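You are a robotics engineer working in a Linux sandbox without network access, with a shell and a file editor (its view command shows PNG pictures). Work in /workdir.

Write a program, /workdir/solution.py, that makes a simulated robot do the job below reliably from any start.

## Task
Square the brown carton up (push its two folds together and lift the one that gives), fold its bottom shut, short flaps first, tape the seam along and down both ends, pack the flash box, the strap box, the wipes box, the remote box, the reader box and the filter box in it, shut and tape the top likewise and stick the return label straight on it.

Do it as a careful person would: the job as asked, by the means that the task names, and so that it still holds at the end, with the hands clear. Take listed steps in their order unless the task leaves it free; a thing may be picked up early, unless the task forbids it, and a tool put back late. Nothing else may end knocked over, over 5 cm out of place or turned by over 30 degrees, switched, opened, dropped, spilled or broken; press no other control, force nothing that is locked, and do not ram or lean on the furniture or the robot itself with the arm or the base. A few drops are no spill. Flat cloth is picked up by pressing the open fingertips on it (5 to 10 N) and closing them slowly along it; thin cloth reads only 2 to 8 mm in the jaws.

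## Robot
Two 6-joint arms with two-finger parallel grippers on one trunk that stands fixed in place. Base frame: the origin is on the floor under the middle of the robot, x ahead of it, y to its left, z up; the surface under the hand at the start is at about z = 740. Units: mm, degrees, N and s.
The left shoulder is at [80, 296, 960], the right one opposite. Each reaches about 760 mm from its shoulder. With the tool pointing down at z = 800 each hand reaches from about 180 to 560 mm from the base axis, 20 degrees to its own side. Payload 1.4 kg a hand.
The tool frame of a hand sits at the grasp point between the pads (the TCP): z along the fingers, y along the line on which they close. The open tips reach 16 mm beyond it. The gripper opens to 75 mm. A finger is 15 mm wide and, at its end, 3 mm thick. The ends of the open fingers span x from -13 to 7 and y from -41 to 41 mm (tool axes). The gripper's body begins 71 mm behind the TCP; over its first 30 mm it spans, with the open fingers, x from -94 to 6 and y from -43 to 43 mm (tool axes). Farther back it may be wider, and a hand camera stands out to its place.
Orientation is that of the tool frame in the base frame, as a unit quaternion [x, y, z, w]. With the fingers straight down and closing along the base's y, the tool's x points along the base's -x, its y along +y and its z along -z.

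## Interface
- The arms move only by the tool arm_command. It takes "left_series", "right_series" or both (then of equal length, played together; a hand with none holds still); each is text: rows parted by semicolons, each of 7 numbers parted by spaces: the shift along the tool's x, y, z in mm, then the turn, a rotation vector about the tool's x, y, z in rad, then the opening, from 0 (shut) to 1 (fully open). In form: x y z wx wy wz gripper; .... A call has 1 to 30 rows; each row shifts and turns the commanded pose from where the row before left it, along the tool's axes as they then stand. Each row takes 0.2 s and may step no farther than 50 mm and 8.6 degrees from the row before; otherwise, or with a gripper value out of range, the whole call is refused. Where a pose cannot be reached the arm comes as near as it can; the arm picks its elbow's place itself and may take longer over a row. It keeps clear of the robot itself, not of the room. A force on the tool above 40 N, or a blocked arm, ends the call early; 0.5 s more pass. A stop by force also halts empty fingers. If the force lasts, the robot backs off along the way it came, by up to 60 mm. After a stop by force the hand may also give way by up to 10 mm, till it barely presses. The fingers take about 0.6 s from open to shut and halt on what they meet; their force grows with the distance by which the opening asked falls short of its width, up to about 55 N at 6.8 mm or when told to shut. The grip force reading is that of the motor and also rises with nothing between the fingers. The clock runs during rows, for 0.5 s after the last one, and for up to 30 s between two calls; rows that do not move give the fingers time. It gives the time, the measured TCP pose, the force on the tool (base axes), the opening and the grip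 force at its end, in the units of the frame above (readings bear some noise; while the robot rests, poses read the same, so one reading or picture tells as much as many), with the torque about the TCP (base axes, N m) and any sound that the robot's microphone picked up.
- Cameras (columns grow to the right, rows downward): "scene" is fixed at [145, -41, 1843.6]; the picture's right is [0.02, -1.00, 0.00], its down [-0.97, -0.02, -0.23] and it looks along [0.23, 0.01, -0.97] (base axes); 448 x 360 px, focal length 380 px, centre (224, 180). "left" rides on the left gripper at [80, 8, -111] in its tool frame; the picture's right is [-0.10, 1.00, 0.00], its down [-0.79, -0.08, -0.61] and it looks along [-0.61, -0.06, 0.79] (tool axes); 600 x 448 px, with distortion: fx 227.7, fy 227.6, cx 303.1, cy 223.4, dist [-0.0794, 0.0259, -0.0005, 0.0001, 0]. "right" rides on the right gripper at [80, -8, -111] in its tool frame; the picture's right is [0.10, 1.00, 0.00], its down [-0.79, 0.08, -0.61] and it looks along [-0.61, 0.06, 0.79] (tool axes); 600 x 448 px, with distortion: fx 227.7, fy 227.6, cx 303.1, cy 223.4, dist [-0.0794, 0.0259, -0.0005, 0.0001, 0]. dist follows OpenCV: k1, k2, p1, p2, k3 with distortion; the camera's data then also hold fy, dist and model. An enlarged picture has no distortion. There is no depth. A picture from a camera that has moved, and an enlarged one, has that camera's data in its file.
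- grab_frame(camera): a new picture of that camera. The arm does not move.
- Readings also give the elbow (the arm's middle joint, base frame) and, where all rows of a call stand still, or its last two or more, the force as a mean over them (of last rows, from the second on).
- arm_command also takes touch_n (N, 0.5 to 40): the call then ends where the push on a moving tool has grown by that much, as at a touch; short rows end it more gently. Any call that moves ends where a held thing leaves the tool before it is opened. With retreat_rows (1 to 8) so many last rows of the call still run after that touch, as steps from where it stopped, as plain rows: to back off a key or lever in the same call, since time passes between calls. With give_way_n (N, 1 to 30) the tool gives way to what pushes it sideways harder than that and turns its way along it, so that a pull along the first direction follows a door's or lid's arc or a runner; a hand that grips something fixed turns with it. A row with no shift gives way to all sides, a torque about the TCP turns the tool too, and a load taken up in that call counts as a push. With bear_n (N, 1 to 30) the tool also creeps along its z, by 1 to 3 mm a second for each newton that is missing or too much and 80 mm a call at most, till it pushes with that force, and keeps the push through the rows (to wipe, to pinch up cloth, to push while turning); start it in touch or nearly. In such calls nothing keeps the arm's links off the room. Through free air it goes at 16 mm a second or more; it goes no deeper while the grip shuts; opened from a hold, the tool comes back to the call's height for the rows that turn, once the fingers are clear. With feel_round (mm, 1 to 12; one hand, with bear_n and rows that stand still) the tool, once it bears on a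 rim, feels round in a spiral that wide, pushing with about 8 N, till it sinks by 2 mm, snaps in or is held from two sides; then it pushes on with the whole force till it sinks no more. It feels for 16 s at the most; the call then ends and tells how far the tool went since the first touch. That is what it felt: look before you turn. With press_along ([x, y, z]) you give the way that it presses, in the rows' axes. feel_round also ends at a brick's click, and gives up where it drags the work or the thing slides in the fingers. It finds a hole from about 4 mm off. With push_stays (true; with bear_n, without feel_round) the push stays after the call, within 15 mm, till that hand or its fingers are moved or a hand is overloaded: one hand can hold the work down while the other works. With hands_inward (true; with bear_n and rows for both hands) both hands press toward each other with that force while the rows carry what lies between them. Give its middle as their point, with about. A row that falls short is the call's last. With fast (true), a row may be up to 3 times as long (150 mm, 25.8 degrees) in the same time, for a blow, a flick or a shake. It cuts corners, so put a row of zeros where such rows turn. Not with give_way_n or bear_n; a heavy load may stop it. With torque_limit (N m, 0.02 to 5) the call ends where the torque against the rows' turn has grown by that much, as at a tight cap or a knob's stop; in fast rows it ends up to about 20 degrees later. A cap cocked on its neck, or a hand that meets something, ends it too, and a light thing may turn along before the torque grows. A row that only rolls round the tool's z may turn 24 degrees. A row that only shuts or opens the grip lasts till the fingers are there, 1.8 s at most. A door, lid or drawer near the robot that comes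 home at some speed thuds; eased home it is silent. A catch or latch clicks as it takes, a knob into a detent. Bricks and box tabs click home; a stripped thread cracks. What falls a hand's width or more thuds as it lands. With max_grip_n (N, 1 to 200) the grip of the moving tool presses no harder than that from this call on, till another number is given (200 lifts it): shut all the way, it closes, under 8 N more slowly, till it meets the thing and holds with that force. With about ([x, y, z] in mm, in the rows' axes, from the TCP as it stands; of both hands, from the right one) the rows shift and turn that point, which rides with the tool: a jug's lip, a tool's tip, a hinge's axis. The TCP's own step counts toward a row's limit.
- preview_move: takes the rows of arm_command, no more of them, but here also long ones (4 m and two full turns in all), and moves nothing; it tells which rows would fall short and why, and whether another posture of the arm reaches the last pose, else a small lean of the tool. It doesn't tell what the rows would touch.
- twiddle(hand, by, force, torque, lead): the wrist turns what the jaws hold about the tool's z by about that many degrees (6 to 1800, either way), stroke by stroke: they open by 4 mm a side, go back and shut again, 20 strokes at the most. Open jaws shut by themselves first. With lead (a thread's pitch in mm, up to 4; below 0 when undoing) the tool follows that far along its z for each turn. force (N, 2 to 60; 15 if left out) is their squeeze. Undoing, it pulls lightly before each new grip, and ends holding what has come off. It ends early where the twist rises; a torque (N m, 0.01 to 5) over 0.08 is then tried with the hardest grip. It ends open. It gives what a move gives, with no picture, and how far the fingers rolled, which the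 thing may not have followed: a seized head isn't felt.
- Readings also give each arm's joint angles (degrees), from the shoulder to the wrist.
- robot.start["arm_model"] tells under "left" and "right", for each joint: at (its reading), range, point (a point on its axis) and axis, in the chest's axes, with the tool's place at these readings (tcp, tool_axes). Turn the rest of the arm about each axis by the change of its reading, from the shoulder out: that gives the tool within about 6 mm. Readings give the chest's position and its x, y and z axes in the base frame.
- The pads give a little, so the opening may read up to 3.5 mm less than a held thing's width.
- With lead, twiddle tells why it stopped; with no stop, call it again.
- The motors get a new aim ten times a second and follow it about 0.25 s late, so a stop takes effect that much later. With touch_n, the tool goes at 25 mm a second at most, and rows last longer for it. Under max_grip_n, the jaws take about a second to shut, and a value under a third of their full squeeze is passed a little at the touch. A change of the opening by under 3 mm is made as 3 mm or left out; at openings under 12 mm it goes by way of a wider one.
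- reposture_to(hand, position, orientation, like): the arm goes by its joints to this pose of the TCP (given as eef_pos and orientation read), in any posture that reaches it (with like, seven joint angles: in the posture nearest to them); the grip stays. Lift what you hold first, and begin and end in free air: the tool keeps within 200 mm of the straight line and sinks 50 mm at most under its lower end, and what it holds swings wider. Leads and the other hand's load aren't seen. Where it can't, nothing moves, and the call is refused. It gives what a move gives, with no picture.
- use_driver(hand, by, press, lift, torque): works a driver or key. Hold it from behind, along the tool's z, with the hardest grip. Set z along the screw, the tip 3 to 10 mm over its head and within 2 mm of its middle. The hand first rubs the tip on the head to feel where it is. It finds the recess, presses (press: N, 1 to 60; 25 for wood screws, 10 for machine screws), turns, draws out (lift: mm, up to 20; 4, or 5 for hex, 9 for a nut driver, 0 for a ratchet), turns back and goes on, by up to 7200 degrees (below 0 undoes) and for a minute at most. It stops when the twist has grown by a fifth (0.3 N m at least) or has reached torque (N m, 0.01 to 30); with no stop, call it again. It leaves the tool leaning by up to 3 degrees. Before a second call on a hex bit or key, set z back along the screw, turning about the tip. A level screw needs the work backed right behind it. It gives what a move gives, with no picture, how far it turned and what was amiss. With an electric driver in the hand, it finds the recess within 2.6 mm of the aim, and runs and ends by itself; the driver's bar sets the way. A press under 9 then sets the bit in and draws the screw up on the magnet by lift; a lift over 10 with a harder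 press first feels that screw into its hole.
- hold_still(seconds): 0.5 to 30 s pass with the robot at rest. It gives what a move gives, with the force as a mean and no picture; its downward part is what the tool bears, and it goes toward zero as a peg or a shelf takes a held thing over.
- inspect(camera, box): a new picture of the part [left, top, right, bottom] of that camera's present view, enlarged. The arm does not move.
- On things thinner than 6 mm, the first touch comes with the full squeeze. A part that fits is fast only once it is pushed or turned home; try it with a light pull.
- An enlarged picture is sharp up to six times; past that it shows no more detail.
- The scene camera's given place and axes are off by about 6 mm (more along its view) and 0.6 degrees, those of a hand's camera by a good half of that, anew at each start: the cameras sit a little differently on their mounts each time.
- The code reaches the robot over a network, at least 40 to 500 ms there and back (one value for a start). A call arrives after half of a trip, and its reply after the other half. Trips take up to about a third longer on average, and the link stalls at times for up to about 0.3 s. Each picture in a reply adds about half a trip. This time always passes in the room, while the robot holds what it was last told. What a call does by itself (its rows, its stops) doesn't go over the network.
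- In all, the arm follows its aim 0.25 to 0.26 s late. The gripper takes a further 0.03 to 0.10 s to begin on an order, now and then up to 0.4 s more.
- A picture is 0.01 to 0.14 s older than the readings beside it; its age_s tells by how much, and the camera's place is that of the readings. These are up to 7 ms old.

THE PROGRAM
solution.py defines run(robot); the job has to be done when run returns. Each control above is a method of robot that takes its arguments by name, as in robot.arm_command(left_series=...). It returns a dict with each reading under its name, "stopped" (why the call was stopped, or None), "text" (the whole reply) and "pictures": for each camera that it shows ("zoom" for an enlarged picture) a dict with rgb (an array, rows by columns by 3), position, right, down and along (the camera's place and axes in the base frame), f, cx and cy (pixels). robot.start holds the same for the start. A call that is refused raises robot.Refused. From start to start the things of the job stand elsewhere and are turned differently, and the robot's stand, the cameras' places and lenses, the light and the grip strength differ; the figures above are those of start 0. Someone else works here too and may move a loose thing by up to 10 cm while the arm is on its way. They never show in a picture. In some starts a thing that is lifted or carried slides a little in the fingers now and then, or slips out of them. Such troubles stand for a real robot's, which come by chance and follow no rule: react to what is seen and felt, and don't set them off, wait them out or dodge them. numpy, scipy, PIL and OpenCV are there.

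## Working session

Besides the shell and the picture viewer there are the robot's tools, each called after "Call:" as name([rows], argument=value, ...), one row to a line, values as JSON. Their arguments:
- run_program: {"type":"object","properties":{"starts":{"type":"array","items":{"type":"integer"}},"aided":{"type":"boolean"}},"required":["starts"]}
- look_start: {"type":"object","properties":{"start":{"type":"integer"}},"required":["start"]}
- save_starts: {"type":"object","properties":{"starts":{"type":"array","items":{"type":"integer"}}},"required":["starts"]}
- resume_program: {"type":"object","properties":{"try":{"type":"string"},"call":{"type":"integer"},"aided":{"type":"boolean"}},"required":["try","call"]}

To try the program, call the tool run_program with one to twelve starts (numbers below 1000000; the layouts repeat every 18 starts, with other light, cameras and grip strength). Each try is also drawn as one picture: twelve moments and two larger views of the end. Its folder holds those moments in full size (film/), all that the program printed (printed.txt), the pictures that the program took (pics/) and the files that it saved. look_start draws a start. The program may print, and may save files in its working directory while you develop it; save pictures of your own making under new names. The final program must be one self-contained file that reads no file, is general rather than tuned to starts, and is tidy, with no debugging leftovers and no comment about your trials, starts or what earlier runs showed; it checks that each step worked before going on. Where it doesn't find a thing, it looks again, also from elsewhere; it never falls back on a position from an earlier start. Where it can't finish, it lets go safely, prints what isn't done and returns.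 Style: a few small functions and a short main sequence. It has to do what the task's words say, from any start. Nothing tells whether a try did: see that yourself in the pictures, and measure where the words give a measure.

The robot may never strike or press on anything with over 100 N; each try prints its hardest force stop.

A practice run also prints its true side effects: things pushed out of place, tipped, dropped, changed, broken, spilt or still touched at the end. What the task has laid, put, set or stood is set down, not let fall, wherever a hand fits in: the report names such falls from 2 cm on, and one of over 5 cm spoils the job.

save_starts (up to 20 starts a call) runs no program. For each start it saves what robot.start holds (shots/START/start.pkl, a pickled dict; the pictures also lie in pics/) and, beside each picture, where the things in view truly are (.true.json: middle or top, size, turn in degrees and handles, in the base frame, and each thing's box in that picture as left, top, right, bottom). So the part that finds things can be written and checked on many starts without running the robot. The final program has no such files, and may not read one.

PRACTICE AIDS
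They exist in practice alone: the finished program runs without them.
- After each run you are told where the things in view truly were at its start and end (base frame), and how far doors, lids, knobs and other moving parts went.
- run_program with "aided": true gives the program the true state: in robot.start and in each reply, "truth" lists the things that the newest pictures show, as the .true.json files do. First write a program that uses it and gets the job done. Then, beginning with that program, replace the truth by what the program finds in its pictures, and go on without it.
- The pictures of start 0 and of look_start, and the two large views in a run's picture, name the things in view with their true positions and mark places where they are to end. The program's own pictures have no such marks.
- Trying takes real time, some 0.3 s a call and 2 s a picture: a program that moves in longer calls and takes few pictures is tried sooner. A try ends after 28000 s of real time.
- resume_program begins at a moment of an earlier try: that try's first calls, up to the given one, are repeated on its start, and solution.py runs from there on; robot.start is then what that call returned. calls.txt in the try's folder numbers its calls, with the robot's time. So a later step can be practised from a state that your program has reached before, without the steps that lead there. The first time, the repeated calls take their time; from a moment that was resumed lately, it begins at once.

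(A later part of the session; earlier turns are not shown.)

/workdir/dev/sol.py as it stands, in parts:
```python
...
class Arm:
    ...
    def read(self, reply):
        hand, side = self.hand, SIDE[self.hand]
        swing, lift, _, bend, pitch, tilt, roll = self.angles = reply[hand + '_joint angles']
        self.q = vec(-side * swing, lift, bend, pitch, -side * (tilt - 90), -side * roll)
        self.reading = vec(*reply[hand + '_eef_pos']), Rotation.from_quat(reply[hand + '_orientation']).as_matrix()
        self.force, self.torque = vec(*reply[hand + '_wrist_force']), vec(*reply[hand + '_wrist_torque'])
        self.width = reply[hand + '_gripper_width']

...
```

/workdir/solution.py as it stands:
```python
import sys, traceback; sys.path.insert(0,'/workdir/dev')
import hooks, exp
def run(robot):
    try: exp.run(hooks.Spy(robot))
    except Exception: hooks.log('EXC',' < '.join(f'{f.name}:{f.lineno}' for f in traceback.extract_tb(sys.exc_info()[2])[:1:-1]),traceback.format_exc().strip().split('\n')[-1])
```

Call:
run_program(starts=[128,131,132,133,134,135,136,137,138,139,140,141], aided=true)

```text
start 128: the program ran to its end; ended at 1479 s after 868 calls; force stops 0; side effects: none; picture: runs/142_start128/film.png
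truly, at the start (base frame, mm): brown carton middle [422.0, 66.0, 742.0], turned -112.0 degrees; flash box middle [509.0, 360.0, 764.0], turned -89.0 degrees; brown carton inside top [381.0, 83.0, 818.0], turned -112.0 degrees; strap box middle [511.0, 270.0, 760.0], turned -89.0 degrees; wipes box middle [304.0, 357.0, 758.0], turned -89.0 degrees; remote box middle [298.0, 266.0, 757.0], turned -89.0 degrees; reader box middle [401.0, 268.0, 755.0], turned -89.0 degrees; filter box middle [404.0, 358.0, 754.0], turned -89.0 degrees; return label middle [491.0, -486.0, 815.0], turned -99.0 degrees; brown carton back bottom flap middle [283.0, -39.0, 751.0], turned to 0.0 degrees (shut 90.0, open 0.0); brown carton back wall middle [365.0, -73.0, 751.0], turned to 178.0 degrees (shut 90.0, open 0.0); loan tray middle [405.0, 314.0, 746.0], turned -89.0 degrees; brown carton front bottom flap middle [340.0, 100.0, 742.0], turned to 0.0 degrees (shut 90.0, open 0.0); brown carton left bottom flap middle [357.0, 131.0, 748.0], turned to 0.0 degrees (shut 90.0, open 0.0); brown carton back top flap middle [447.0, -106.0, 751.0], turned to 0.0 degrees (shut 90.0, open 0.0); brown carton left wall middle [435.0, 98.0, 748.0], turned to 2.0 degrees (shut 90.0, open 0.0)
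truly, at the end (base frame, mm): brown carton middle [390.0, 96.0, 792.0], turned 18.0 degrees; return label middle [417.0, -7.0, 845.0], turned -70.0 degrees; loan tray middle [405.0, 314.0, 746.0], turned -89.0 degrees; red tape gun middle [398.0, -306.0, 769.0], turned 17.0 degrees; label feeder middle [517.0, -490.0, 777.0], turned -99.0 degrees
truly, parts that move: brown carton back bottom flap turns from 90 (shut) to 0 (open) degrees: 0 at the start, 0 to 90.3 on the way, 90 at the end; brown carton back wall turns from 90 (shut) to 0 (open) degrees: 178 at the start, 45 to 178 on the way, 87.6 at the end; brown carton front bottom flap turns from 90 (shut) to 0 (open) degrees: 0 at the start, 0 to 90.6 on the way, 90 at the end; brown carton left bottom flap turns from 90 (shut) to 0 (open) degrees: 0 at the start, 0 to 148.3 on the way, 89.7 at the end; brown carton back top flap turns from 90 (shut) to 0 (open) degrees: 0 at the start, -1.5 to 90.5 on the way, 90.1 at the end; brown carton left wall turns from 90 (shut) to 0 (open) degrees: 2 at the start, 2 to 109 on the way, 92.4 at the end; brown carton front top flap turns from 90 (shut) to 0 (open) degrees: 0 at the start, -1.2 to 90.3 on the way, 90.1 at the end; brown carton left top flap turns from 90 (shut) to 0 (open) degrees: 0 at the start, -1 to 109.1 on the way, 89.8 at the end

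start 131: the program ran to its end; ended at 1473 s after 861 calls; force stops 0; side effects: none; picture: runs/142_start131/film.png
truly, at the start (base frame, mm): brown carton middle [319.0, 81.0, 742.0], turned -70.0 degrees; flash box middle [498.0, 368.0, 764.0], turned -90.0 degrees; brown carton inside top [277.0, 66.0, 818.0], turned -70.0 degrees; strap box middle [498.0, 278.0, 760.0], turned -90.0 degrees; wipes box middle [293.0, 369.0, 758.0], turned -90.0 degrees; remote box middle [285.0, 279.0, 757.0], turned -90.0 degrees; reader box middle [388.0, 278.0, 755.0], turned -90.0 degrees; filter box middle [393.0, 368.0, 754.0], turned -90.0 degrees; return label middle [446.0, -467.0, 815.0], turned -104.0 degrees; brown carton front bottom flap middle [235.0, 51.0, 742.0], turned to 0.0 degrees (shut 90.0, open 0.0); brown carton back bottom flap middle [285.0, -90.0, 751.0], turned to 0.0 degrees (shut 90.0, open 0.0); brown carton left bottom flap middle [227.0, 85.0, 748.0], turned to 0.0 degrees (shut 90.0, open 0.0); brown carton back wall middle [369.0, -60.0, 751.0], turned to 178.0 degrees (shut 90.0, open 0.0); brown carton left wall middle [307.0, 114.0, 748.0], turned to 2.0 degrees (shut 90.0, open 0.0); brown carton front top flap middle [402.0, 111.0, 742.0], turned to 0.0 degrees (shut 90.0, open 0.0); brown carton left top flap middle [387.0, 143.0, 748.0], turned to 0.0 degrees (shut 90.0, open 0.0)
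truly, at the end (base frame, mm): brown carton middle [390.0, 94.0, 792.0], turned 20.0 degrees; return label middle [425.0, -6.0, 845.0], turned -67.0 degrees; loan tray middle [393.0, 324.0, 746.0], turned -90.0 degrees; label feeder middle [471.0, -474.0, 777.0], turned -104.0 degrees; red tape gun middle [395.0, -288.0, 769.0], turned 15.0 degrees
truly, parts that move: brown carton front bottom flap turns from 90 (shut) to 0 (open) degrees: 0 at the start, -1 to 90.4 on the way, 90 at the end; brown carton back bottom flap turns from 90 (shut) to 0 (open) degrees: 0 at the start, -0.6 to 90.4 on the way, 90 at the end; brown carton left bottom flap turns from 90 (shut) to 0 (open) degrees: 0 at the start, 0 to 143.7 on the way, 89.7 at the end; brown carton back wall turns from 90 (shut) to 0 (open) degrees: 178 at the start, 45 to 178 on the way, 91.7 at the end; brown carton left wall turns from 90 (shut) to 0 (open) degrees: 2 at the start, 2 to 108 on the way, 88.3 at the end; brown carton front top flap turns from 90 (shut) to 0 (open) degrees: 0 at the start, -0.8 to 90.4 on the way, 90.2 at the end; brown carton left top flap turns from 90 (shut) to 0 (open) degrees: 0 at the start, 0 to 109 on the way, 89.9 at the end; brown carton back top flap turns from 90 (shut) to 0 (open) degrees: 0 at the start, -1.6 to 90.5 on the way, 90.2 at the end

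start 132: the program ran to its end; ended at 1482 s after 800 calls; force stops 0; side effects: none; picture: runs/142_start132/film.png
truly, at the start (base frame, mm): brown carton middle [424.0, -20.0, 742.0], turned -99.0 degrees; flash box middle [603.0, 273.0, 764.0], turned -94.0 degrees; brown carton inside top [380.0, -13.0, 818.0], turned -99.0 degrees; strap box middle [597.0, 183.0, 760.0], turned -94.0 degrees; wipes box middle [398.0, 287.0, 758.0], turned -94.0 degrees; remote box middle [384.0, 197.0, 757.0], turned -94.0 degrees; reader box middle [487.0, 190.0, 755.0], turned -94.0 degrees; filter box middle [498.0, 280.0, 754.0], turned -94.0 degrees; return label middle [549.0, -546.0, 815.0], turned -94.0 degrees; brown carton back bottom flap middle [312.0, -154.0, 751.0], turned to 0.0 degrees (shut 90.0, open 0.0); brown carton back wall middle [400.0, -168.0, 751.0], turned to 178.0 degrees (shut 90.0, open 0.0); loan tray middle [495.0, 236.0, 746.0], turned -94.0 degrees; brown carton front bottom flap middle [337.0, -6.0, 742.0], turned to 0.0 degrees (shut 90.0, open 0.0); brown carton left bottom flap middle [346.0, 28.0, 748.0], turned to 0.0 degrees (shut 90.0, open 0.0); brown carton left wall middle [430.0, 14.0, 748.0], turned to 2.0 degrees (shut 90.0, open 0.0); brown carton back top flap middle [488.0, -183.0, 751.0], turned to 0.0 degrees (shut 90.0, open 0.0)
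truly, at the end (base frame, mm): brown carton middle [405.0, 72.0, 792.0], turned 19.0 degrees; return label middle [432.0, -36.0, 845.0], turned -71.0 degrees; red tape gun middle [487.0, -358.0, 769.0], turned -2.0 degrees
truly, parts that move: brown carton back bottom flap turns from 90 (shut) to 0 (open) degrees: 0 at the start, 0 to 90.4 on the way, 90 at the end; brown carton back wall turns from 90 (shut) to 0 (open) degrees: 178 at the start, 45 to 178 on the way, 92.4 at the end; brown carton front bottom flap turns from 90 (shut) to 0 (open) degrees: 0 at the start, 0 to 90.4 on the way, 90 at the end; brown carton left bottom flap turns from 90 (shut) to 0 (open) degrees: 0 at the start, 0 to 145.9 on the way, 89.7 at the end; brown carton left wall turns from 90 (shut) to 0 (open) degrees: 2 at the start, 2 to 108.4 on the way, 87.6 at the end; brown carton back top flap turns from 90 (shut) to 0 (open) degrees: 0 at the start, -2 to 90.4 on the way, 90.2 at the end; brown carton front top flap turns from 90 (shut) to 0 (open) degrees: 0 at the start, -1 to 90.4 on the way, 90.2 at the end; brown carton left top flap turns from 90 (shut) to 0 (open) degrees: 0 at the start, 0 to 109.1 on the way, 89.9 at the end

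start 133: the program ran to its end; ended at 1657 s after 821 calls; force stops 0; side effects: none; picture: runs/142_start133/film.png
truly, at the start (base frame, mm): brown carton middle [409.0, 137.0, 742.0], turned -89.0 degrees; flash box middle [541.0, 483.0, 764.0], turned -76.0 degrees; brown carton inside top [365.0, 136.0, 818.0], turned -89.0 degrees; strap box middle [563.0, 396.0, 760.0], turned -76.0 degrees; wipes box middle [342.0, 433.0, 758.0], turned -76.0 degrees; remote box middle [356.0, 344.0, 757.0], turned -76.0 degrees; reader box middle [456.0, 369.0, 755.0], turned -76.0 degrees; filter box middle [439.0, 458.0, 754.0], turned -76.0 degrees; return label middle [541.0, -407.0, 815.0], turned -89.0 degrees; brown carton back bottom flap middle [324.0, -15.0, 751.0], turned to 0.0 degrees (shut 90.0, open 0.0); brown carton back wall middle [413.0, -13.0, 751.0], turned to 178.0 degrees (shut 90.0, open 0.0); brown carton front bottom flap middle [321.0, 135.0, 742.0], turned to 0.0 degrees (shut 90.0, open 0.0); brown carton left bottom flap middle [324.0, 170.0, 748.0], turned to 0.0 degrees (shut 90.0, open 0.0); brown carton left wall middle [409.0, 172.0, 748.0], turned to 2.0 degrees (shut 90.0, open 0.0); brown carton back top flap middle [502.0, -11.0, 751.0], turned to 0.0 degrees (shut 90.0, open 0.0); brown carton front top flap middle [498.0, 139.0, 742.0], turned to 0.0 degrees (shut 90.0, open 0.0)
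truly, at the end (base frame, mm): brown carton middle [369.0, 112.0, 792.0], turned 22.0 degrees; return label middle [404.0, 9.0, 845.0], turned -68.0 degrees; loan tray middle [450.0, 415.0, 746.0], turned -76.0 degrees
truly, parts that move: brown carton back bottom flap turns from 90 (shut) to 0 (open) degrees: 0 at the start, 0 to 90.3 on the way, 90 at the end; brown carton back wall turns from 90 (shut) to 0 (open) degrees: 178 at the start, 45 to 178 on the way, 91.4 at the end; brown carton front bottom flap turns from 90 (shut) to 0 (open) degrees: 0 at the start, 0 to 90.4 on the way, 90 at the end; brown carton left bottom flap turns from 90 (shut) to 0 (open) degrees: 0 at the start, 0 to 143.4 on the way, 89.7 at the end; brown carton left wall turns from 90 (shut) to 0 (open) degrees: 2 at the start, 2 to 110.9 on the way, 88.6 at the end; brown carton back top flap turns from 90 (shut) to 0 (open) degrees: 0 at the start, -1.5 to 90.4 on the way, 90 at the end; brown carton front top flap turns from 90 (shut) to 0 (open) degrees: 0 at the start, -0.7 to 90.3 on the way, 89.8 at the end; brown carton left top flap turns from 90 (shut) to 0 (open) degrees: 0 at the start, 0 to 109.1 on the way, 89.7 at the end

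start 134: the program ran to its end; ended at 1646 s after 786 calls; force stops 0; side effects: none; picture: runs/142_start134/film.png
truly, at the start (base frame, mm): brown carton middle [405.0, 108.0, 742.0], turned -97.0 degrees; flash box middle [597.0, 406.0, 764.0], turned -93.0 degrees; brown carton inside top [361.0, 113.0, 818.0], turned -97.0 degrees; strap box middle [592.0, 316.0, 760.0], turned -93.0 degrees; wipes box middle [392.0, 417.0, 758.0], turned -93.0 degrees; remote box middle [379.0, 328.0, 757.0], turned -93.0 degrees; reader box middle [482.0, 322.0, 755.0], turned -93.0 degrees; filter box middle [492.0, 412.0, 754.0], turned -93.0 degrees; return label middle [484.0, -455.0, 815.0], turned -90.0 degrees; brown carton back bottom flap middle [300.0, -31.0, 751.0], turned to 0.0 degrees (shut 90.0, open 0.0); brown carton left bottom flap middle [325.0, 152.0, 748.0], turned to 0.0 degrees (shut 90.0, open 0.0); brown carton back wall middle [388.0, -41.0, 751.0], turned to 178.0 degrees (shut 90.0, open 0.0); brown carton left wall middle [409.0, 143.0, 748.0], turned to 2.0 degrees (shut 90.0, open 0.0); brown carton front bottom flap middle [317.0, 118.0, 742.0], turned to 0.0 degrees (shut 90.0, open 0.0); loan tray middle [490.0, 368.0, 746.0], turned -93.0 degrees; brown carton left top flap middle [494.0, 133.0, 748.0], turned to 0.0 degrees (shut 90.0, open 0.0)
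truly, at the end (base frame, mm): brown carton middle [385.0, 101.0, 792.0], turned 24.0 degrees; return label middle [417.0, 2.0, 845.0], turned -67.0 degrees; label feeder middle [510.0, -455.0, 777.0], turned -90.0 degrees; loan tray middle [490.0, 368.0, 746.0], turned -93.0 degrees; red tape gun middle [443.0, -239.0, 769.0], turned 12.0 degrees
truly, parts that move: brown carton back bottom flap turns from 90 (shut) to 0 (open) degrees: 0 at the start, -0.4 to 90.4 on the way, 90 at the end; brown carton left bottom flap turns from 90 (shut) to 0 (open) degrees: 0 at the start, 0 to 141.8 on the way, 89.7 at the end; brown carton back wall turns from 90 (shut) to 0 (open) degrees: 178 at the start, 45 to 178 on the way, 91.1 at the end; brown carton left wall turns from 90 (shut) to 0 (open) degrees: 2 at the start, 2 to 109.8 on the way, 88.9 at the end; brown carton front bottom flap turns from 90 (shut) to 0 (open) degrees: 0 at the start, 0 to 90.4 on the way, 90 at the end; brown carton left top flap turns from 90 (shut) to 0 (open) degrees: 0 at the start, 0 to 109.1 on the way, 89.9 at the end; brown carton back top flap turns from 90 (shut) to 0 (open) degrees: 0 at the start, -1 to 90.4 on the way, 90.2 at the end; brown carton front top flap turns from 90 (shut) to 0 (open) degrees: 0 at the start, -0.8 to 90.3 on the way, 90.2 at the end

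start 135: the program ran to its end; ended at 1446 s after 827 calls; force stops 0; side effects: none; picture: runs/142_start135/film.png
truly, at the start (base frame, mm): flash box middle [675.0, 360.0, 764.0], turned -88.0 degrees; brown carton inside top [499.0, 81.0, 818.0], turned -105.0 degrees; strap box middle [678.0, 270.0, 760.0], turned -88.0 degrees; wipes box middle [470.0, 352.0, 758.0], turned -88.0 degrees; remote box middle [465.0, 262.0, 757.0], turned -88.0 degrees; reader box middle [568.0, 266.0, 755.0], turned -88.0 degrees; filter box middle [570.0, 356.0, 754.0], turned -88.0 degrees; return label middle [607.0, -470.0, 815.0], turned -84.0 degrees; brown carton back bottom flap middle [418.0, -53.0, 751.0], turned to 0.0 degrees (shut 90.0, open 0.0); brown carton right bottom flap middle [412.0, -87.0, 744.0], turned to -0.0 degrees (shut 90.0, open 0.0); brown carton back wall middle [503.0, -76.0, 751.0], turned to 178.0 degrees (shut 90.0, open 0.0); brown carton front bottom flap middle [457.0, 92.0, 742.0], turned to 0.0 degrees (shut 90.0, open 0.0); brown carton left bottom flap middle [469.0, 125.0, 748.0], turned to 0.0 degrees (shut 90.0, open 0.0); brown carton back top flap middle [589.0, -99.0, 751.0], turned to 0.0 degrees (shut 90.0, open 0.0); brown carton left wall middle [551.0, 103.0, 748.0], turned to 2.0 degrees (shut 90.0, open 0.0); brown carton front top flap middle [628.0, 46.0, 742.0], turned to 0.0 degrees (shut 90.0, open 0.0)
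truly, at the end (base frame, mm): brown carton middle [474.0, 71.0, 792.0], turned 12.0 degrees; return label middle [486.0, -33.0, 845.0], turned -78.0 degrees
truly, parts that move: brown carton back bottom flap turns from 90 (shut) to 0 (open) degrees: 0 at the start, -0.6 to 90.4 on the way, 90 at the end; brown carton right bottom flap turns from 90 (shut) to 0 (open) degrees: -0 at the start, -0 to 142.3 on the way, 89.7 at the end; brown carton back wall turns from 90 (shut) to 0 (open) degrees: 178 at the start, 45 to 178 on the way, 91.2 at the end; brown carton front bottom flap turns from 90 (shut) to 0 (open) degrees: 0 at the start, 0 to 90.4 on the way, 90 at the end; brown carton left bottom flap turns from 90 (shut) to 0 (open) degrees: 0 at the start, 0 to 142.3 on the way, 89.7 at the end; brown carton back top flap turns from 90 (shut) to 0 (open) degrees: 0 at the start, -1.1 to 90.5 on the way, 90.2 at the end; brown carton left wall turns from 90 (shut) to 0 (open) degrees: 2 at the start, 2 to 111.2 on the way, 88.8 at the end; brown carton front top flap turns from 90 (shut) to 0 (open) degrees: 0 at the start, -1.2 to 90.3 on the way, 90.2 at the end

start 136: the program ran to its end; ended at 1563 s after 802 calls; force stops 0; side effects: none; picture: runs/142_start136/film.png
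truly, at the start (base frame, mm): brown carton middle [409.0, 175.0, 742.0], turned -71.0 degrees; flash box middle [580.0, 514.0, 764.0], turned -90.0 degrees; brown carton inside top [367.0, 160.0, 818.0], turned -71.0 degrees; strap box middle [580.0, 424.0, 760.0], turned -90.0 degrees; wipes box middle [375.0, 514.0, 758.0], turned -90.0 degrees; remote box middle [367.0, 424.0, 757.0], turned -90.0 degrees; reader box middle [470.0, 424.0, 755.0], turned -90.0 degrees; filter box middle [475.0, 514.0, 754.0], turned -90.0 degrees; return label middle [575.0, -346.0, 815.0], turned -118.0 degrees; brown carton back bottom flap middle [375.0, 4.0, 751.0], turned to 0.0 degrees (shut 90.0, open 0.0); brown carton front bottom flap middle [325.0, 146.0, 742.0], turned to 0.0 degrees (shut 90.0, open 0.0); brown carton left bottom flap middle [317.0, 180.0, 748.0], turned to 0.0 degrees (shut 90.0, open 0.0); brown carton back wall middle [459.0, 34.0, 751.0], turned to 178.0 degrees (shut 90.0, open 0.0); loan tray middle [475.0, 470.0, 746.0], turned -90.0 degrees; brown carton left wall middle [397.0, 208.0, 748.0], turned to 2.0 degrees (shut 90.0, open 0.0); brown carton left top flap middle [478.0, 236.0, 748.0], turned to 0.0 degrees (shut 90.0, open 0.0)
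truly, at the end (base frame, mm): brown carton middle [377.0, 137.0, 792.0], turned 23.0 degrees; return label middle [407.0, 39.0, 845.0], turned -67.0 degrees; loan tray middle [475.0, 470.0, 746.0], turned -90.0 degrees
truly, parts that move: brown carton back bottom flap turns from 90 (shut) to 0 (open) degrees: 0 at the start, -0.1 to 90.4 on the way, 90 at the end; brown carton front bottom flap turns from 90 (shut) to 0 (open) degrees: 0 at the start, 0 to 90.4 on the way, 90 at the end; brown carton left bottom flap turns from 90 (shut) to 0 (open) degrees: 0 at the start, 0 to 143.2 on the way, 89.7 at the end; brown carton back wall turns from 90 (shut) to 0 (open) degrees: 178 at the start, 45 to 178 on the way, 90.4 at the end; brown carton left wall turns from 90 (shut) to 0 (open) degrees: 2 at the start, 2 to 112.9 on the way, 89.6 at the end; brown carton left top flap turns from 90 (shut) to 0 (open) degrees: 0 at the start, 0 to 109.1 on the way, 89.9 at the end; brown carton back top flap turns from 90 (shut) to 0 (open) degrees: 0 at the start, 0 to 90.5 on the way, 90.2 at the end; brown carton front top flap turns from 90 (shut) to 0 (open) degrees: 0 at the start, -0.9 to 90.3 on the way, 90.2 at the end

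start 137: the program ran to its end; ended at 1911 s after 880 calls; force stops 0; side effects: none; picture: runs/142_start137/film.png
truly, at the start (base frame, mm): flash box middle [635.0, 508.0, 764.0], turned -91.0 degrees; brown carton inside top [473.0, 198.0, 818.0], turned -68.0 degrees; strap box middle [634.0, 418.0, 760.0], turned -91.0 degrees; wipes box middle [430.0, 511.0, 758.0], turned -91.0 degrees; remote box middle [421.0, 422.0, 757.0], turned -91.0 degrees; reader box middle [524.0, 420.0, 755.0], turned -91.0 degrees; filter box middle [530.0, 510.0, 754.0], turned -91.0 degrees; return label middle [624.0, -329.0, 815.0], turned -89.0 degrees; brown carton back bottom flap middle [489.0, 42.0, 751.0], turned to 0.0 degrees (shut 90.0, open 0.0); brown carton front bottom flap middle [432.0, 181.0, 742.0], turned to 0.0 degrees (shut 90.0, open 0.0); brown carton left bottom flap middle [422.0, 215.0, 748.0], turned to 0.0 degrees (shut 90.0, open 0.0); brown carton right bottom flap middle [506.0, 11.0, 744.0], turned to -0.0 degrees (shut 90.0, open 0.0); red tape gun middle [514.0, -129.0, 769.0], turned 7.0 degrees; brown carton back wall middle [571.0, 76.0, 751.0], turned to 178.0 degrees (shut 90.0, open 0.0); brown carton left wall middle [501.0, 247.0, 748.0], turned to 2.0 degrees (shut 90.0, open 0.0); brown carton back top flap middle [653.0, 110.0, 751.0], turned to 0.0 degrees (shut 90.0, open 0.0)
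truly, at the end (base frame, mm): brown carton middle [422.0, 125.0, 792.0], turned 18.0 degrees; return label middle [448.0, 25.0, 845.0], turned -71.0 degrees; loan tray middle [529.0, 466.0, 746.0], turned -91.0 degrees
truly, parts that move: brown carton back bottom flap turns from 90 (shut) to 0 (open) degrees: 0 at the start, 0 to 90.4 on the way, 90 at the end; brown carton front bottom flap turns from 90 (shut) to 0 (open) degrees: 0 at the start, 0 to 90.4 on the way, 90 at the end; brown carton left bottom flap turns from 90 (shut) to 0 (open) degrees: 0 at the start, 0 to 142.8 on the way, 89.7 at the end; brown carton right bottom flap turns from 90 (shut) to 0 (open) degrees: -0 at the start, -0 to 144.8 on the way, 89.7 at the end; brown carton back wall turns from 90 (shut) to 0 (open) degrees: 178 at the start, 45 to 178 on the way, 91.4 at the end; brown carton left wall turns from 90 (shut) to 0 (open) degrees: 2 at the start, 2 to 108.5 on the way, 88.6 at the end; brown carton back top flap turns from 90 (shut) to 0 (open) degrees: 0 at the start, -1.3 to 90.4 on the way, 90.2 at the end; brown carton left top flap turns from 90 (shut) to 0 (open) degrees: 0 at the start, -1.5 to 109.1 on the way, 89.9 at the end

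start 138: the program ran to its end; ended at 1546 s after 853 calls; force stops 0; side effects: none; picture: runs/142_start138/film.png
truly, at the start (base frame, mm): brown carton middle [397.0, 62.0, 742.0], turned -71.0 degrees; flash box middle [584.0, 364.0, 764.0], turned -90.0 degrees; brown carton inside top [355.0, 47.0, 818.0], turned -71.0 degrees; strap box middle [584.0, 274.0, 760.0], turned -90.0 degrees; wipes box middle [379.0, 365.0, 758.0], turned -90.0 degrees; remote box middle [371.0, 275.0, 757.0], turned -90.0 degrees; reader box middle [474.0, 274.0, 755.0], turned -90.0 degrees; filter box middle [479.0, 364.0, 754.0], turned -90.0 degrees; return label middle [549.0, -477.0, 815.0], turned -111.0 degrees; brown carton front bottom flap middle [313.0, 33.0, 742.0], turned to 0.0 degrees (shut 90.0, open 0.0); brown carton back bottom flap middle [362.0, -109.0, 751.0], turned to 0.0 degrees (shut 90.0, open 0.0); brown carton left bottom flap middle [305.0, 67.0, 748.0], turned to 0.0 degrees (shut 90.0, open 0.0); brown carton left wall middle [385.0, 95.0, 748.0], turned to 2.0 degrees (shut 90.0, open 0.0); loan tray middle [479.0, 320.0, 746.0], turned -90.0 degrees; brown carton left top flap middle [466.0, 123.0, 748.0], turned to 0.0 degrees (shut 90.0, open 0.0); brown carton back wall middle [446.0, -80.0, 751.0], turned to 178.0 degrees (shut 90.0, open 0.0)
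truly, at the end (base frame, mm): brown carton middle [383.0, 94.0, 792.0], turned 21.0 degrees; return label middle [408.0, -8.0, 846.0], turned -69.0 degrees; loan tray middle [479.0, 320.0, 746.0], turned -90.0 degrees
truly, parts that move: brown carton front bottom flap turns from 90 (shut) to 0 (open) degrees: 0 at the start, -1.5 to 90.4 on the way, 90 at the end; brown carton back bottom flap turns from 90 (shut) to 0 (open) degrees: 0 at the start, -1.5 to 90.3 on the way, 90 at the end; brown carton left bottom flap turns from 90 (shut) to 0 (open) degrees: 0 at the start, 0 to 142.4 on the way, 89.7 at the end; brown carton left wall turns from 90 (shut) to 0 (open) degrees: 2 at the start, 2 to 109 on the way, 88.7 at the end; brown carton left top flap turns from 90 (shut) to 0 (open) degrees: 0 at the start, -1.5 to 109.1 on the way, 89.7 at the end; brown carton back wall turns from 90 (shut) to 0 (open) degrees: 178 at the start, 45 to 178 on the way, 91.3 at the end; brown carton front top flap turns from 90 (shut) to 0 (open) degrees: 0 at the start, -1.1 to 90.3 on the way, 89.5 at the end; brown carton back top flap turns from 90 (shut) to 0 (open) degrees: 0 at the start, -1.5 to 90.4 on the way, 90 at the end

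start 139: the program ran to its end; ended at 1407 s after 812 calls; force stops 0; side effects: none; picture: runs/142_start139/film.png
truly, at the start (base frame, mm): brown carton middle [394.0, 127.0, 742.0], turned -93.0 degrees; flash box middle [515.0, 416.0, 764.0], turned -91.0 degrees; brown carton inside top [350.0, 129.0, 818.0], turned -93.0 degrees; strap box middle [514.0, 326.0, 760.0], turned -91.0 degrees; wipes box middle [310.0, 419.0, 758.0], turned -91.0 degrees; remote box middle [301.0, 329.0, 757.0], turned -91.0 degrees; reader box middle [404.0, 328.0, 755.0], turned -91.0 degrees; filter box middle [410.0, 418.0, 754.0], turned -91.0 degrees; return label middle [513.0, -462.0, 815.0], turned -56.0 degrees; brown carton back bottom flap middle [297.0, -18.0, 751.0], turned to 0.0 degrees (shut 90.0, open 0.0); brown carton back wall middle [386.0, -23.0, 751.0], turned to 178.0 degrees (shut 90.0, open 0.0); brown carton front bottom flap middle [305.0, 132.0, 742.0], turned to 0.0 degrees (shut 90.0, open 0.0); brown carton left bottom flap middle [311.0, 167.0, 748.0], turned to 0.0 degrees (shut 90.0, open 0.0); brown carton left wall middle [396.0, 162.0, 748.0], turned to 2.0 degrees (shut 90.0, open 0.0); brown carton back top flap middle [474.0, -28.0, 751.0], turned to 0.0 degrees (shut 90.0, open 0.0); brown carton front top flap middle [483.0, 122.0, 742.0], turned to 0.0 degrees (shut 90.0, open 0.0)
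truly, at the end (base frame, mm): brown carton middle [389.0, 108.0, 792.0], turned 24.0 degrees; return label middle [420.0, 10.0, 845.0], turned -65.0 degrees; loan tray middle [410.0, 374.0, 746.0], turned -91.0 degrees; red tape gun middle [414.0, -249.0, 769.0], turned 8.0 degrees; label feeder middle [534.0, -448.0, 777.0], turned -56.0 degrees
truly, parts that move: brown carton back bottom flap turns from 90 (shut) to 0 (open) degrees: 0 at the start, 0 to 90.4 on the way, 90 at the end; brown carton back wall turns from 90 (shut) to 0 (open) degrees: 178 at the start, 45 to 178 on the way, 91.9 at the end; brown carton front bottom flap turns from 90 (shut) to 0 (open) degrees: 0 at the start, 0 to 90.4 on the way, 90 at the end; brown carton left bottom flap turns from 90 (shut) to 0 (open) degrees: 0 at the start, 0 to 143.6 on the way, 89.7 at the end; brown carton left wall turns from 90 (shut) to 0 (open) degrees: 2 at the start, 2 to 108.8 on the way, 88.1 at the end; brown carton back top flap turns from 90 (shut) to 0 (open) degrees: 0 at the start, -1.4 to 90.3 on the way, 90 at the end; brown carton front top flap turns from 90 (shut) to 0 (open) degrees: 0 at the start, -1.1 to 90.3 on the way, 89.8 at the end; brown carton left top flap turns from 90 (shut) to 0 (open) degrees: 0 at the start, -1 to 109.1 on the way, 89.7 at the end

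start 140: the program ran to its end; ended at 1782 s after 795 calls; force stops 0; side effects: none; picture: runs/142_start140/film.png
truly, at the start (base frame, mm): brown carton middle [529.0, 63.0, 742.0], turned -93.0 degrees; flash box middle [630.0, 364.0, 764.0], turned -90.0 degrees; brown carton inside top [485.0, 65.0, 818.0], turned -93.0 degrees; strap box middle [630.0, 274.0, 760.0], turned -90.0 degrees; wipes box middle [425.0, 364.0, 758.0], turned -90.0 degrees; remote box middle [417.0, 274.0, 757.0], turned -90.0 degrees; reader box middle [520.0, 274.0, 755.0], turned -90.0 degrees; filter box middle [525.0, 364.0, 754.0], turned -90.0 degrees; return label middle [617.0, -485.0, 815.0], turned -82.0 degrees; brown carton back bottom flap middle [433.0, -83.0, 751.0], turned to 0.0 degrees (shut 90.0, open 0.0); brown carton right bottom flap middle [435.0, -118.0, 744.0], turned to -0.0 degrees (shut 90.0, open 0.0); brown carton front bottom flap middle [441.0, 67.0, 742.0], turned to 0.0 degrees (shut 90.0, open 0.0); brown carton left bottom flap middle [446.0, 102.0, 748.0], turned to 0.0 degrees (shut 90.0, open 0.0); brown carton back wall middle [522.0, -87.0, 751.0], turned to 178.0 degrees (shut 90.0, open 0.0); brown carton left wall middle [531.0, 98.0, 748.0], turned to 2.0 degrees (shut 90.0, open 0.0); brown carton back top flap middle [610.0, -91.0, 751.0], turned to 0.0 degrees (shut 90.0, open 0.0)
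truly, at the end (base frame, mm): brown carton middle [425.0, 73.0, 792.0], turned 16.0 degrees; return label middle [447.0, -27.0, 845.0], turned -75.0 degrees
truly, parts that move: brown carton back bottom flap turns from 90 (shut) to 0 (open) degrees: 0 at the start, -0.6 to 90.3 on the way, 90 at the end; brown carton right bottom flap turns from 90 (shut) to 0 (open) degrees: -0 at the start, -0 to 141.5 on the way, 89.7 at the end; brown carton front bottom flap turns from 90 (shut) to 0 (open) degrees: 0 at the start, -0.9 to 90.4 on the way, 90 at the end; brown carton left bottom flap turns from 90 (shut) to 0 (open) degrees: 0 at the start, 0 to 142.7 on the way, 89.7 at the end; brown carton back wall turns from 90 (shut) to 0 (open) degrees: 178 at the start, 45 to 178 on the way, 90.9 at the end; brown carton left wall turns from 90 (shut) to 0 (open) degrees: 2 at the start, 2 to 110.1 on the way, 89.1 at the end; brown carton back top flap turns from 90 (shut) to 0 (open) degrees: 0 at the start, 0 to 90.5 on the way, 90.2 at the end; brown carton front top flap turns from 90 (shut) to 0 (open) degrees: 0 at the start, -1.4 to 90.3 on the way, 90.2 at the end

start 141: the program ran to its end; ended at 1853 s after 855 calls; force stops 0; side effects: none; picture: runs/142_start141/film.png
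truly, at the start (base frame, mm): brown carton middle [391.0, 107.0, 742.0], turned -99.0 degrees; flash box middle [488.0, 411.0, 764.0], turned -93.0 degrees; brown carton inside top [347.0, 114.0, 818.0], turned -99.0 degrees; strap box middle [484.0, 321.0, 760.0], turned -93.0 degrees; wipes box middle [283.0, 421.0, 758.0], turned -93.0 degrees; remote box middle [271.0, 331.0, 757.0], turned -93.0 degrees; reader box middle [374.0, 326.0, 755.0], turned -93.0 degrees; filter box middle [383.0, 416.0, 754.0], turned -93.0 degrees; return label middle [363.0, -450.0, 815.0], turned -80.0 degrees; brown carton back bottom flap middle [281.0, -28.0, 751.0], turned to 0.0 degrees (shut 90.0, open 0.0); brown carton front bottom flap middle [303.0, 121.0, 742.0], turned to 0.0 degrees (shut 90.0, open 0.0); brown carton back wall middle [368.0, -41.0, 751.0], turned to 178.0 degrees (shut 90.0, open 0.0); brown carton left bottom flap middle [312.0, 155.0, 748.0], turned to 0.0 degrees (shut 90.0, open 0.0); brown carton left wall middle [396.0, 142.0, 748.0], turned to 2.0 degrees (shut 90.0, open 0.0); loan tray middle [381.0, 372.0, 746.0], turned -93.0 degrees; brown carton back top flap middle [456.0, -54.0, 751.0], turned to 0.0 degrees (shut 90.0, open 0.0)
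truly, at the end (base frame, mm): brown carton middle [384.0, 102.0, 792.0], turned 23.0 degrees; return label middle [417.0, 7.0, 845.0], turned -66.0 degrees; label feeder middle [389.0, -446.0, 777.0], turned -80.0 degrees; loan tray middle [381.0, 372.0, 746.0], turned -93.0 degrees; red tape gun middle [388.0, -229.0, 769.0], turned 12.0 degrees
truly, parts that move: brown carton back bottom flap turns from 90 (shut) to 0 (open) degrees: 0 at the start, 0 to 90.3 on the way, 90 at the end; brown carton front bottom flap turns from 90 (shut) to 0 (open) degrees: 0 at the start, 0 to 90.4 on the way, 90 at the end; brown carton back wall turns from 90 (shut) to 0 (open) degrees: 178 at the start, 45 to 178 on the way, 92.1 at the end; brown carton left bottom flap turns from 90 (shut) to 0 (open) degrees: 0 at the start, 0 to 144.7 on the way, 89.7 at the end; brown carton left wall turns from 90 (shut) to 0 (open) degrees: 2 at the start, 2 to 108.9 on the way, 87.9 at the end; brown carton back top flap turns from 90 (shut) to 0 (open) degrees: 0 at the start, -0.9 to 90.4 on the way, 90.2 at the end; brown carton front top flap turns from 90 (shut) to 0 (open) degrees: 0 at the start, -1.4 to 90.3 on the way, 90.2 at the end; brown carton left top flap turns from 90 (shut) to 0 (open) degrees: 0 at the start, 0 to 109.1 on the way, 89.9 at the end
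```

```bash
cd /workdir; W=170 tools/sm 142; cp dev/sol.py dev/v2.py; cat /tmp/e.py | head -30
```

```text
== 142_start128 last: stick_label call 868 t=1479.1 cpu 114 wall 1673 | 1.04 rej 13
 after pack1: MOVED@498 wipes box [483. 266. 1.] [501.5 361.9 2. ]
== 142_start131 last: stick_label call 861 t=1472.6 cpu 104 wall 1574 | 0.95 rej 6
 after flip_again: #407 t=707.3 pack/take_box/take l p[491.2 369.5 858.4] e[-0. -0. 0.] F[2.5 1. -0.5] w31.9 stopped in row 9 (left hand): the held thing left the tool; t
 after flip_again: FAIL do:1559 < take:1614 < take_box:1862 < pack:1880 < attempt:2011 a hand was stopped
 after turn_between: MOVED@600 reader box [319. 314. -4.] [379.2 281.7 -0.8]
== 142_start132 last: stick_label call 800 t=1481.8 cpu 97 wall 1577 | 0.99 rej 6
 after pack2: #475 t=859.5 pack/take_box/take l p[376.1 203. 801.5] e[-0. 0. 0.] F[-0.3 -0.3 0.6] w16.9 stopped in row 6 (left hand): the held thing left the tool; the co
 after pack2: FAIL do:1559 < take:1614 < take_box:1862 < pack:1880 < attempt:2011 a hand was stopped
 after pack4: MOVED@567 filter box [442. 273. -2.] [483.7 283.7 -4.2]
== 142_start133 last: stick_label call 821 t=1656.3 cpu 102 wall 1697 | 1.02 rej 8
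 after pack0: MOVED@446 strap box [542. 478. 14.] [561.6 401.2 14. ]
== 142_start134 last: stick_label call 786 t=1645.4 cpu 96 wall 1706 | 0.95 rej 5
== 142_start135 last: stick_label call 827 t=1446.2 cpu 104 wall 1560 | 0.92 rej 7
 after shut_bottom: LIMIT shut_long_flaps/swivel/approach left -9 [-25. 58.3 11.2 81.1 42. 50.3]
 after flip_again: MOVED@411 flash box [672. 330. -2.] [667.8 357.5 2. ]
 after pack2: #517 t=867.8 pack/take_box/take l p[465. 257.5 800.4] e[0. -0. 0.] F[1.9 0. 0.3] w15.8 stopped in row 6 (left hand): the held thing left the tool; the comma
 after pack2: FAIL do:1559 < take:1614 < take_box:1862 < pack:1880 < attempt:2011 a hand was stopped
== 142_start136 last: stick_label call 802 t=1563.0 cpu 104 wall 1603 | 0.99 rej 10
== 142_start137 last: stick_label call 880 t=1910.6 cpu 111 wall 1970 | 1.03 rej 7
 after turn_gun: #184 t=371.3 square l p[428.1 278.1 741.3] e[0. -0. 0.] F[0.4 -0.5 0. ] w0.0 stopped in row 21 (right hand): the arm was blocked (hand on something 
 after turn_gun: #184 t=371.3 square r p[465.7 115. 914.5] e[-0. 0. 0.] F[-0.6 -1.2 1.1] w35.1 stopped in row 21 (right hand): the arm was blocked (hand on something 
 after turn_gun: #185 t=373.6 square l p[426.7 277.7 741.4] e[0. 0. -0.] F[-0.9 0.6 -1.3] w0.0 stopped in row 4 (right hand): the arm was blocked (hand on something 
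 after turn_gun: #185 t=373.6 square r p[466. 113.5 915.5] e[-0. -0. -0.] F[0.3 -1.1 0.1] w35.1 stopped in row 4 (right hand): the arm was blocked (hand on something 
 after turn_gun: #187 t=380.6 square l p[438.2 225.5 763.7] e[-0. -0. 0.] F[-1.1 1.4 0. ] w0.0 stopped in row 19 (right hand): the arm was blocked (hand on something 
 after turn_gun: #187 t=380.6 square r p[469.8 53.3 910.9] e[0. -0. -0.] F[-0.5 -1.7 -0.7] w35.1 stopped in row 19 (right hand): the arm was blocked (hand on something 
 after turn_gun: #188 t=382.9 square l p[437.4 228.7 765.4] e[0. -0. 0.] F[-0.6 1.1 -0.4] w0.0 stopped in row 4 (right hand): the arm was blocked (hand on something 
 after turn_gun: #188 t=382.9 square r p[472.9 54.4 915.5] e[0. 0. -0.] F[0.8 -1.6 0.4] w35.1 stopped in row 4 (right hand): the arm was blocked (hand on something 
== 142_start138 last: stick_label call 853 t=1545.4 cpu 108 wall 1659 | 1.04 rej 7
 after turn_gun: FAIL do:1559 < square:1758 < attempt:2011 a hand was stopped
 after turn_between: #587 t=1019.8 pack/take_box/take l p[469.8 271.7 806.8] e[-0. -0. 0.] F[0.8 0.7 0. ] w7.3 stopped in row 6 (left hand): the held thing left the tool;
 after turn_between: FAIL do:1559 < take:1614 < take_box:1862 < pack:1880 < attempt:2011 a hand was stopped
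== 142_start139 last: stick_label call 812 t=1406.5 cpu 97 wall 1535 | 0.97 rej 5
== 142_start140 last: stick_label call 795 t=1781.8 cpu 101 wall 1813 | 1.05 rej 10
 after pack2: LIMIT pack left -7 [-37.3 61.3 12.6 86. -14.7 -39.7]
 after pack2: LIMIT pack left -7 [-37.3 61.3 12.6 86. -14.7 -39.7]
== 142_start141 last: stick_label call 855 t=1853.0 cpu 104 wall 1919 | 0.93 rej 4
 after pack4: #624 t=1295.2 pack/take_box/take l p[357.2 419.2 841.5] e[-0. 0. 0.] F[0.8 0.8 -0.6] w41.4 stopped in row 9 (left hand): the held thing left the tool; the c
 after pack4: FAIL do:1559 < take:1614 < take_box:1862 < pack:1880 < attempt:2011 a hand was stopped
from hooks import *
fs=sorted(f for r in sys.argv[1:] for f in glob.glob(f'/workdir/runs/{r}/end*.png'))
montage([cv2.imread(f)[...,::-1] for f in fs],min(4,len(fs)),300,names=[f[14:] for f in fs])
```

```bash
cd /workdir && cmp dev/sol.py dev/v2.py; cp dev/sol.py solution.py && wc -l solution.py && python3 -c "import ast;ast.parse(open('solution.py').read())" && grep -n "open(\|import " solution.py | head -20
```

```text
2039 solution.py
5:import contextlib
6:import functools
7:import itertools
8:import re
9:from collections import namedtuple
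11:import cv2
12:import numpy as np
13:from scipy.optimize import least_squares
14:from scipy.spatial.transform import Rotation
```

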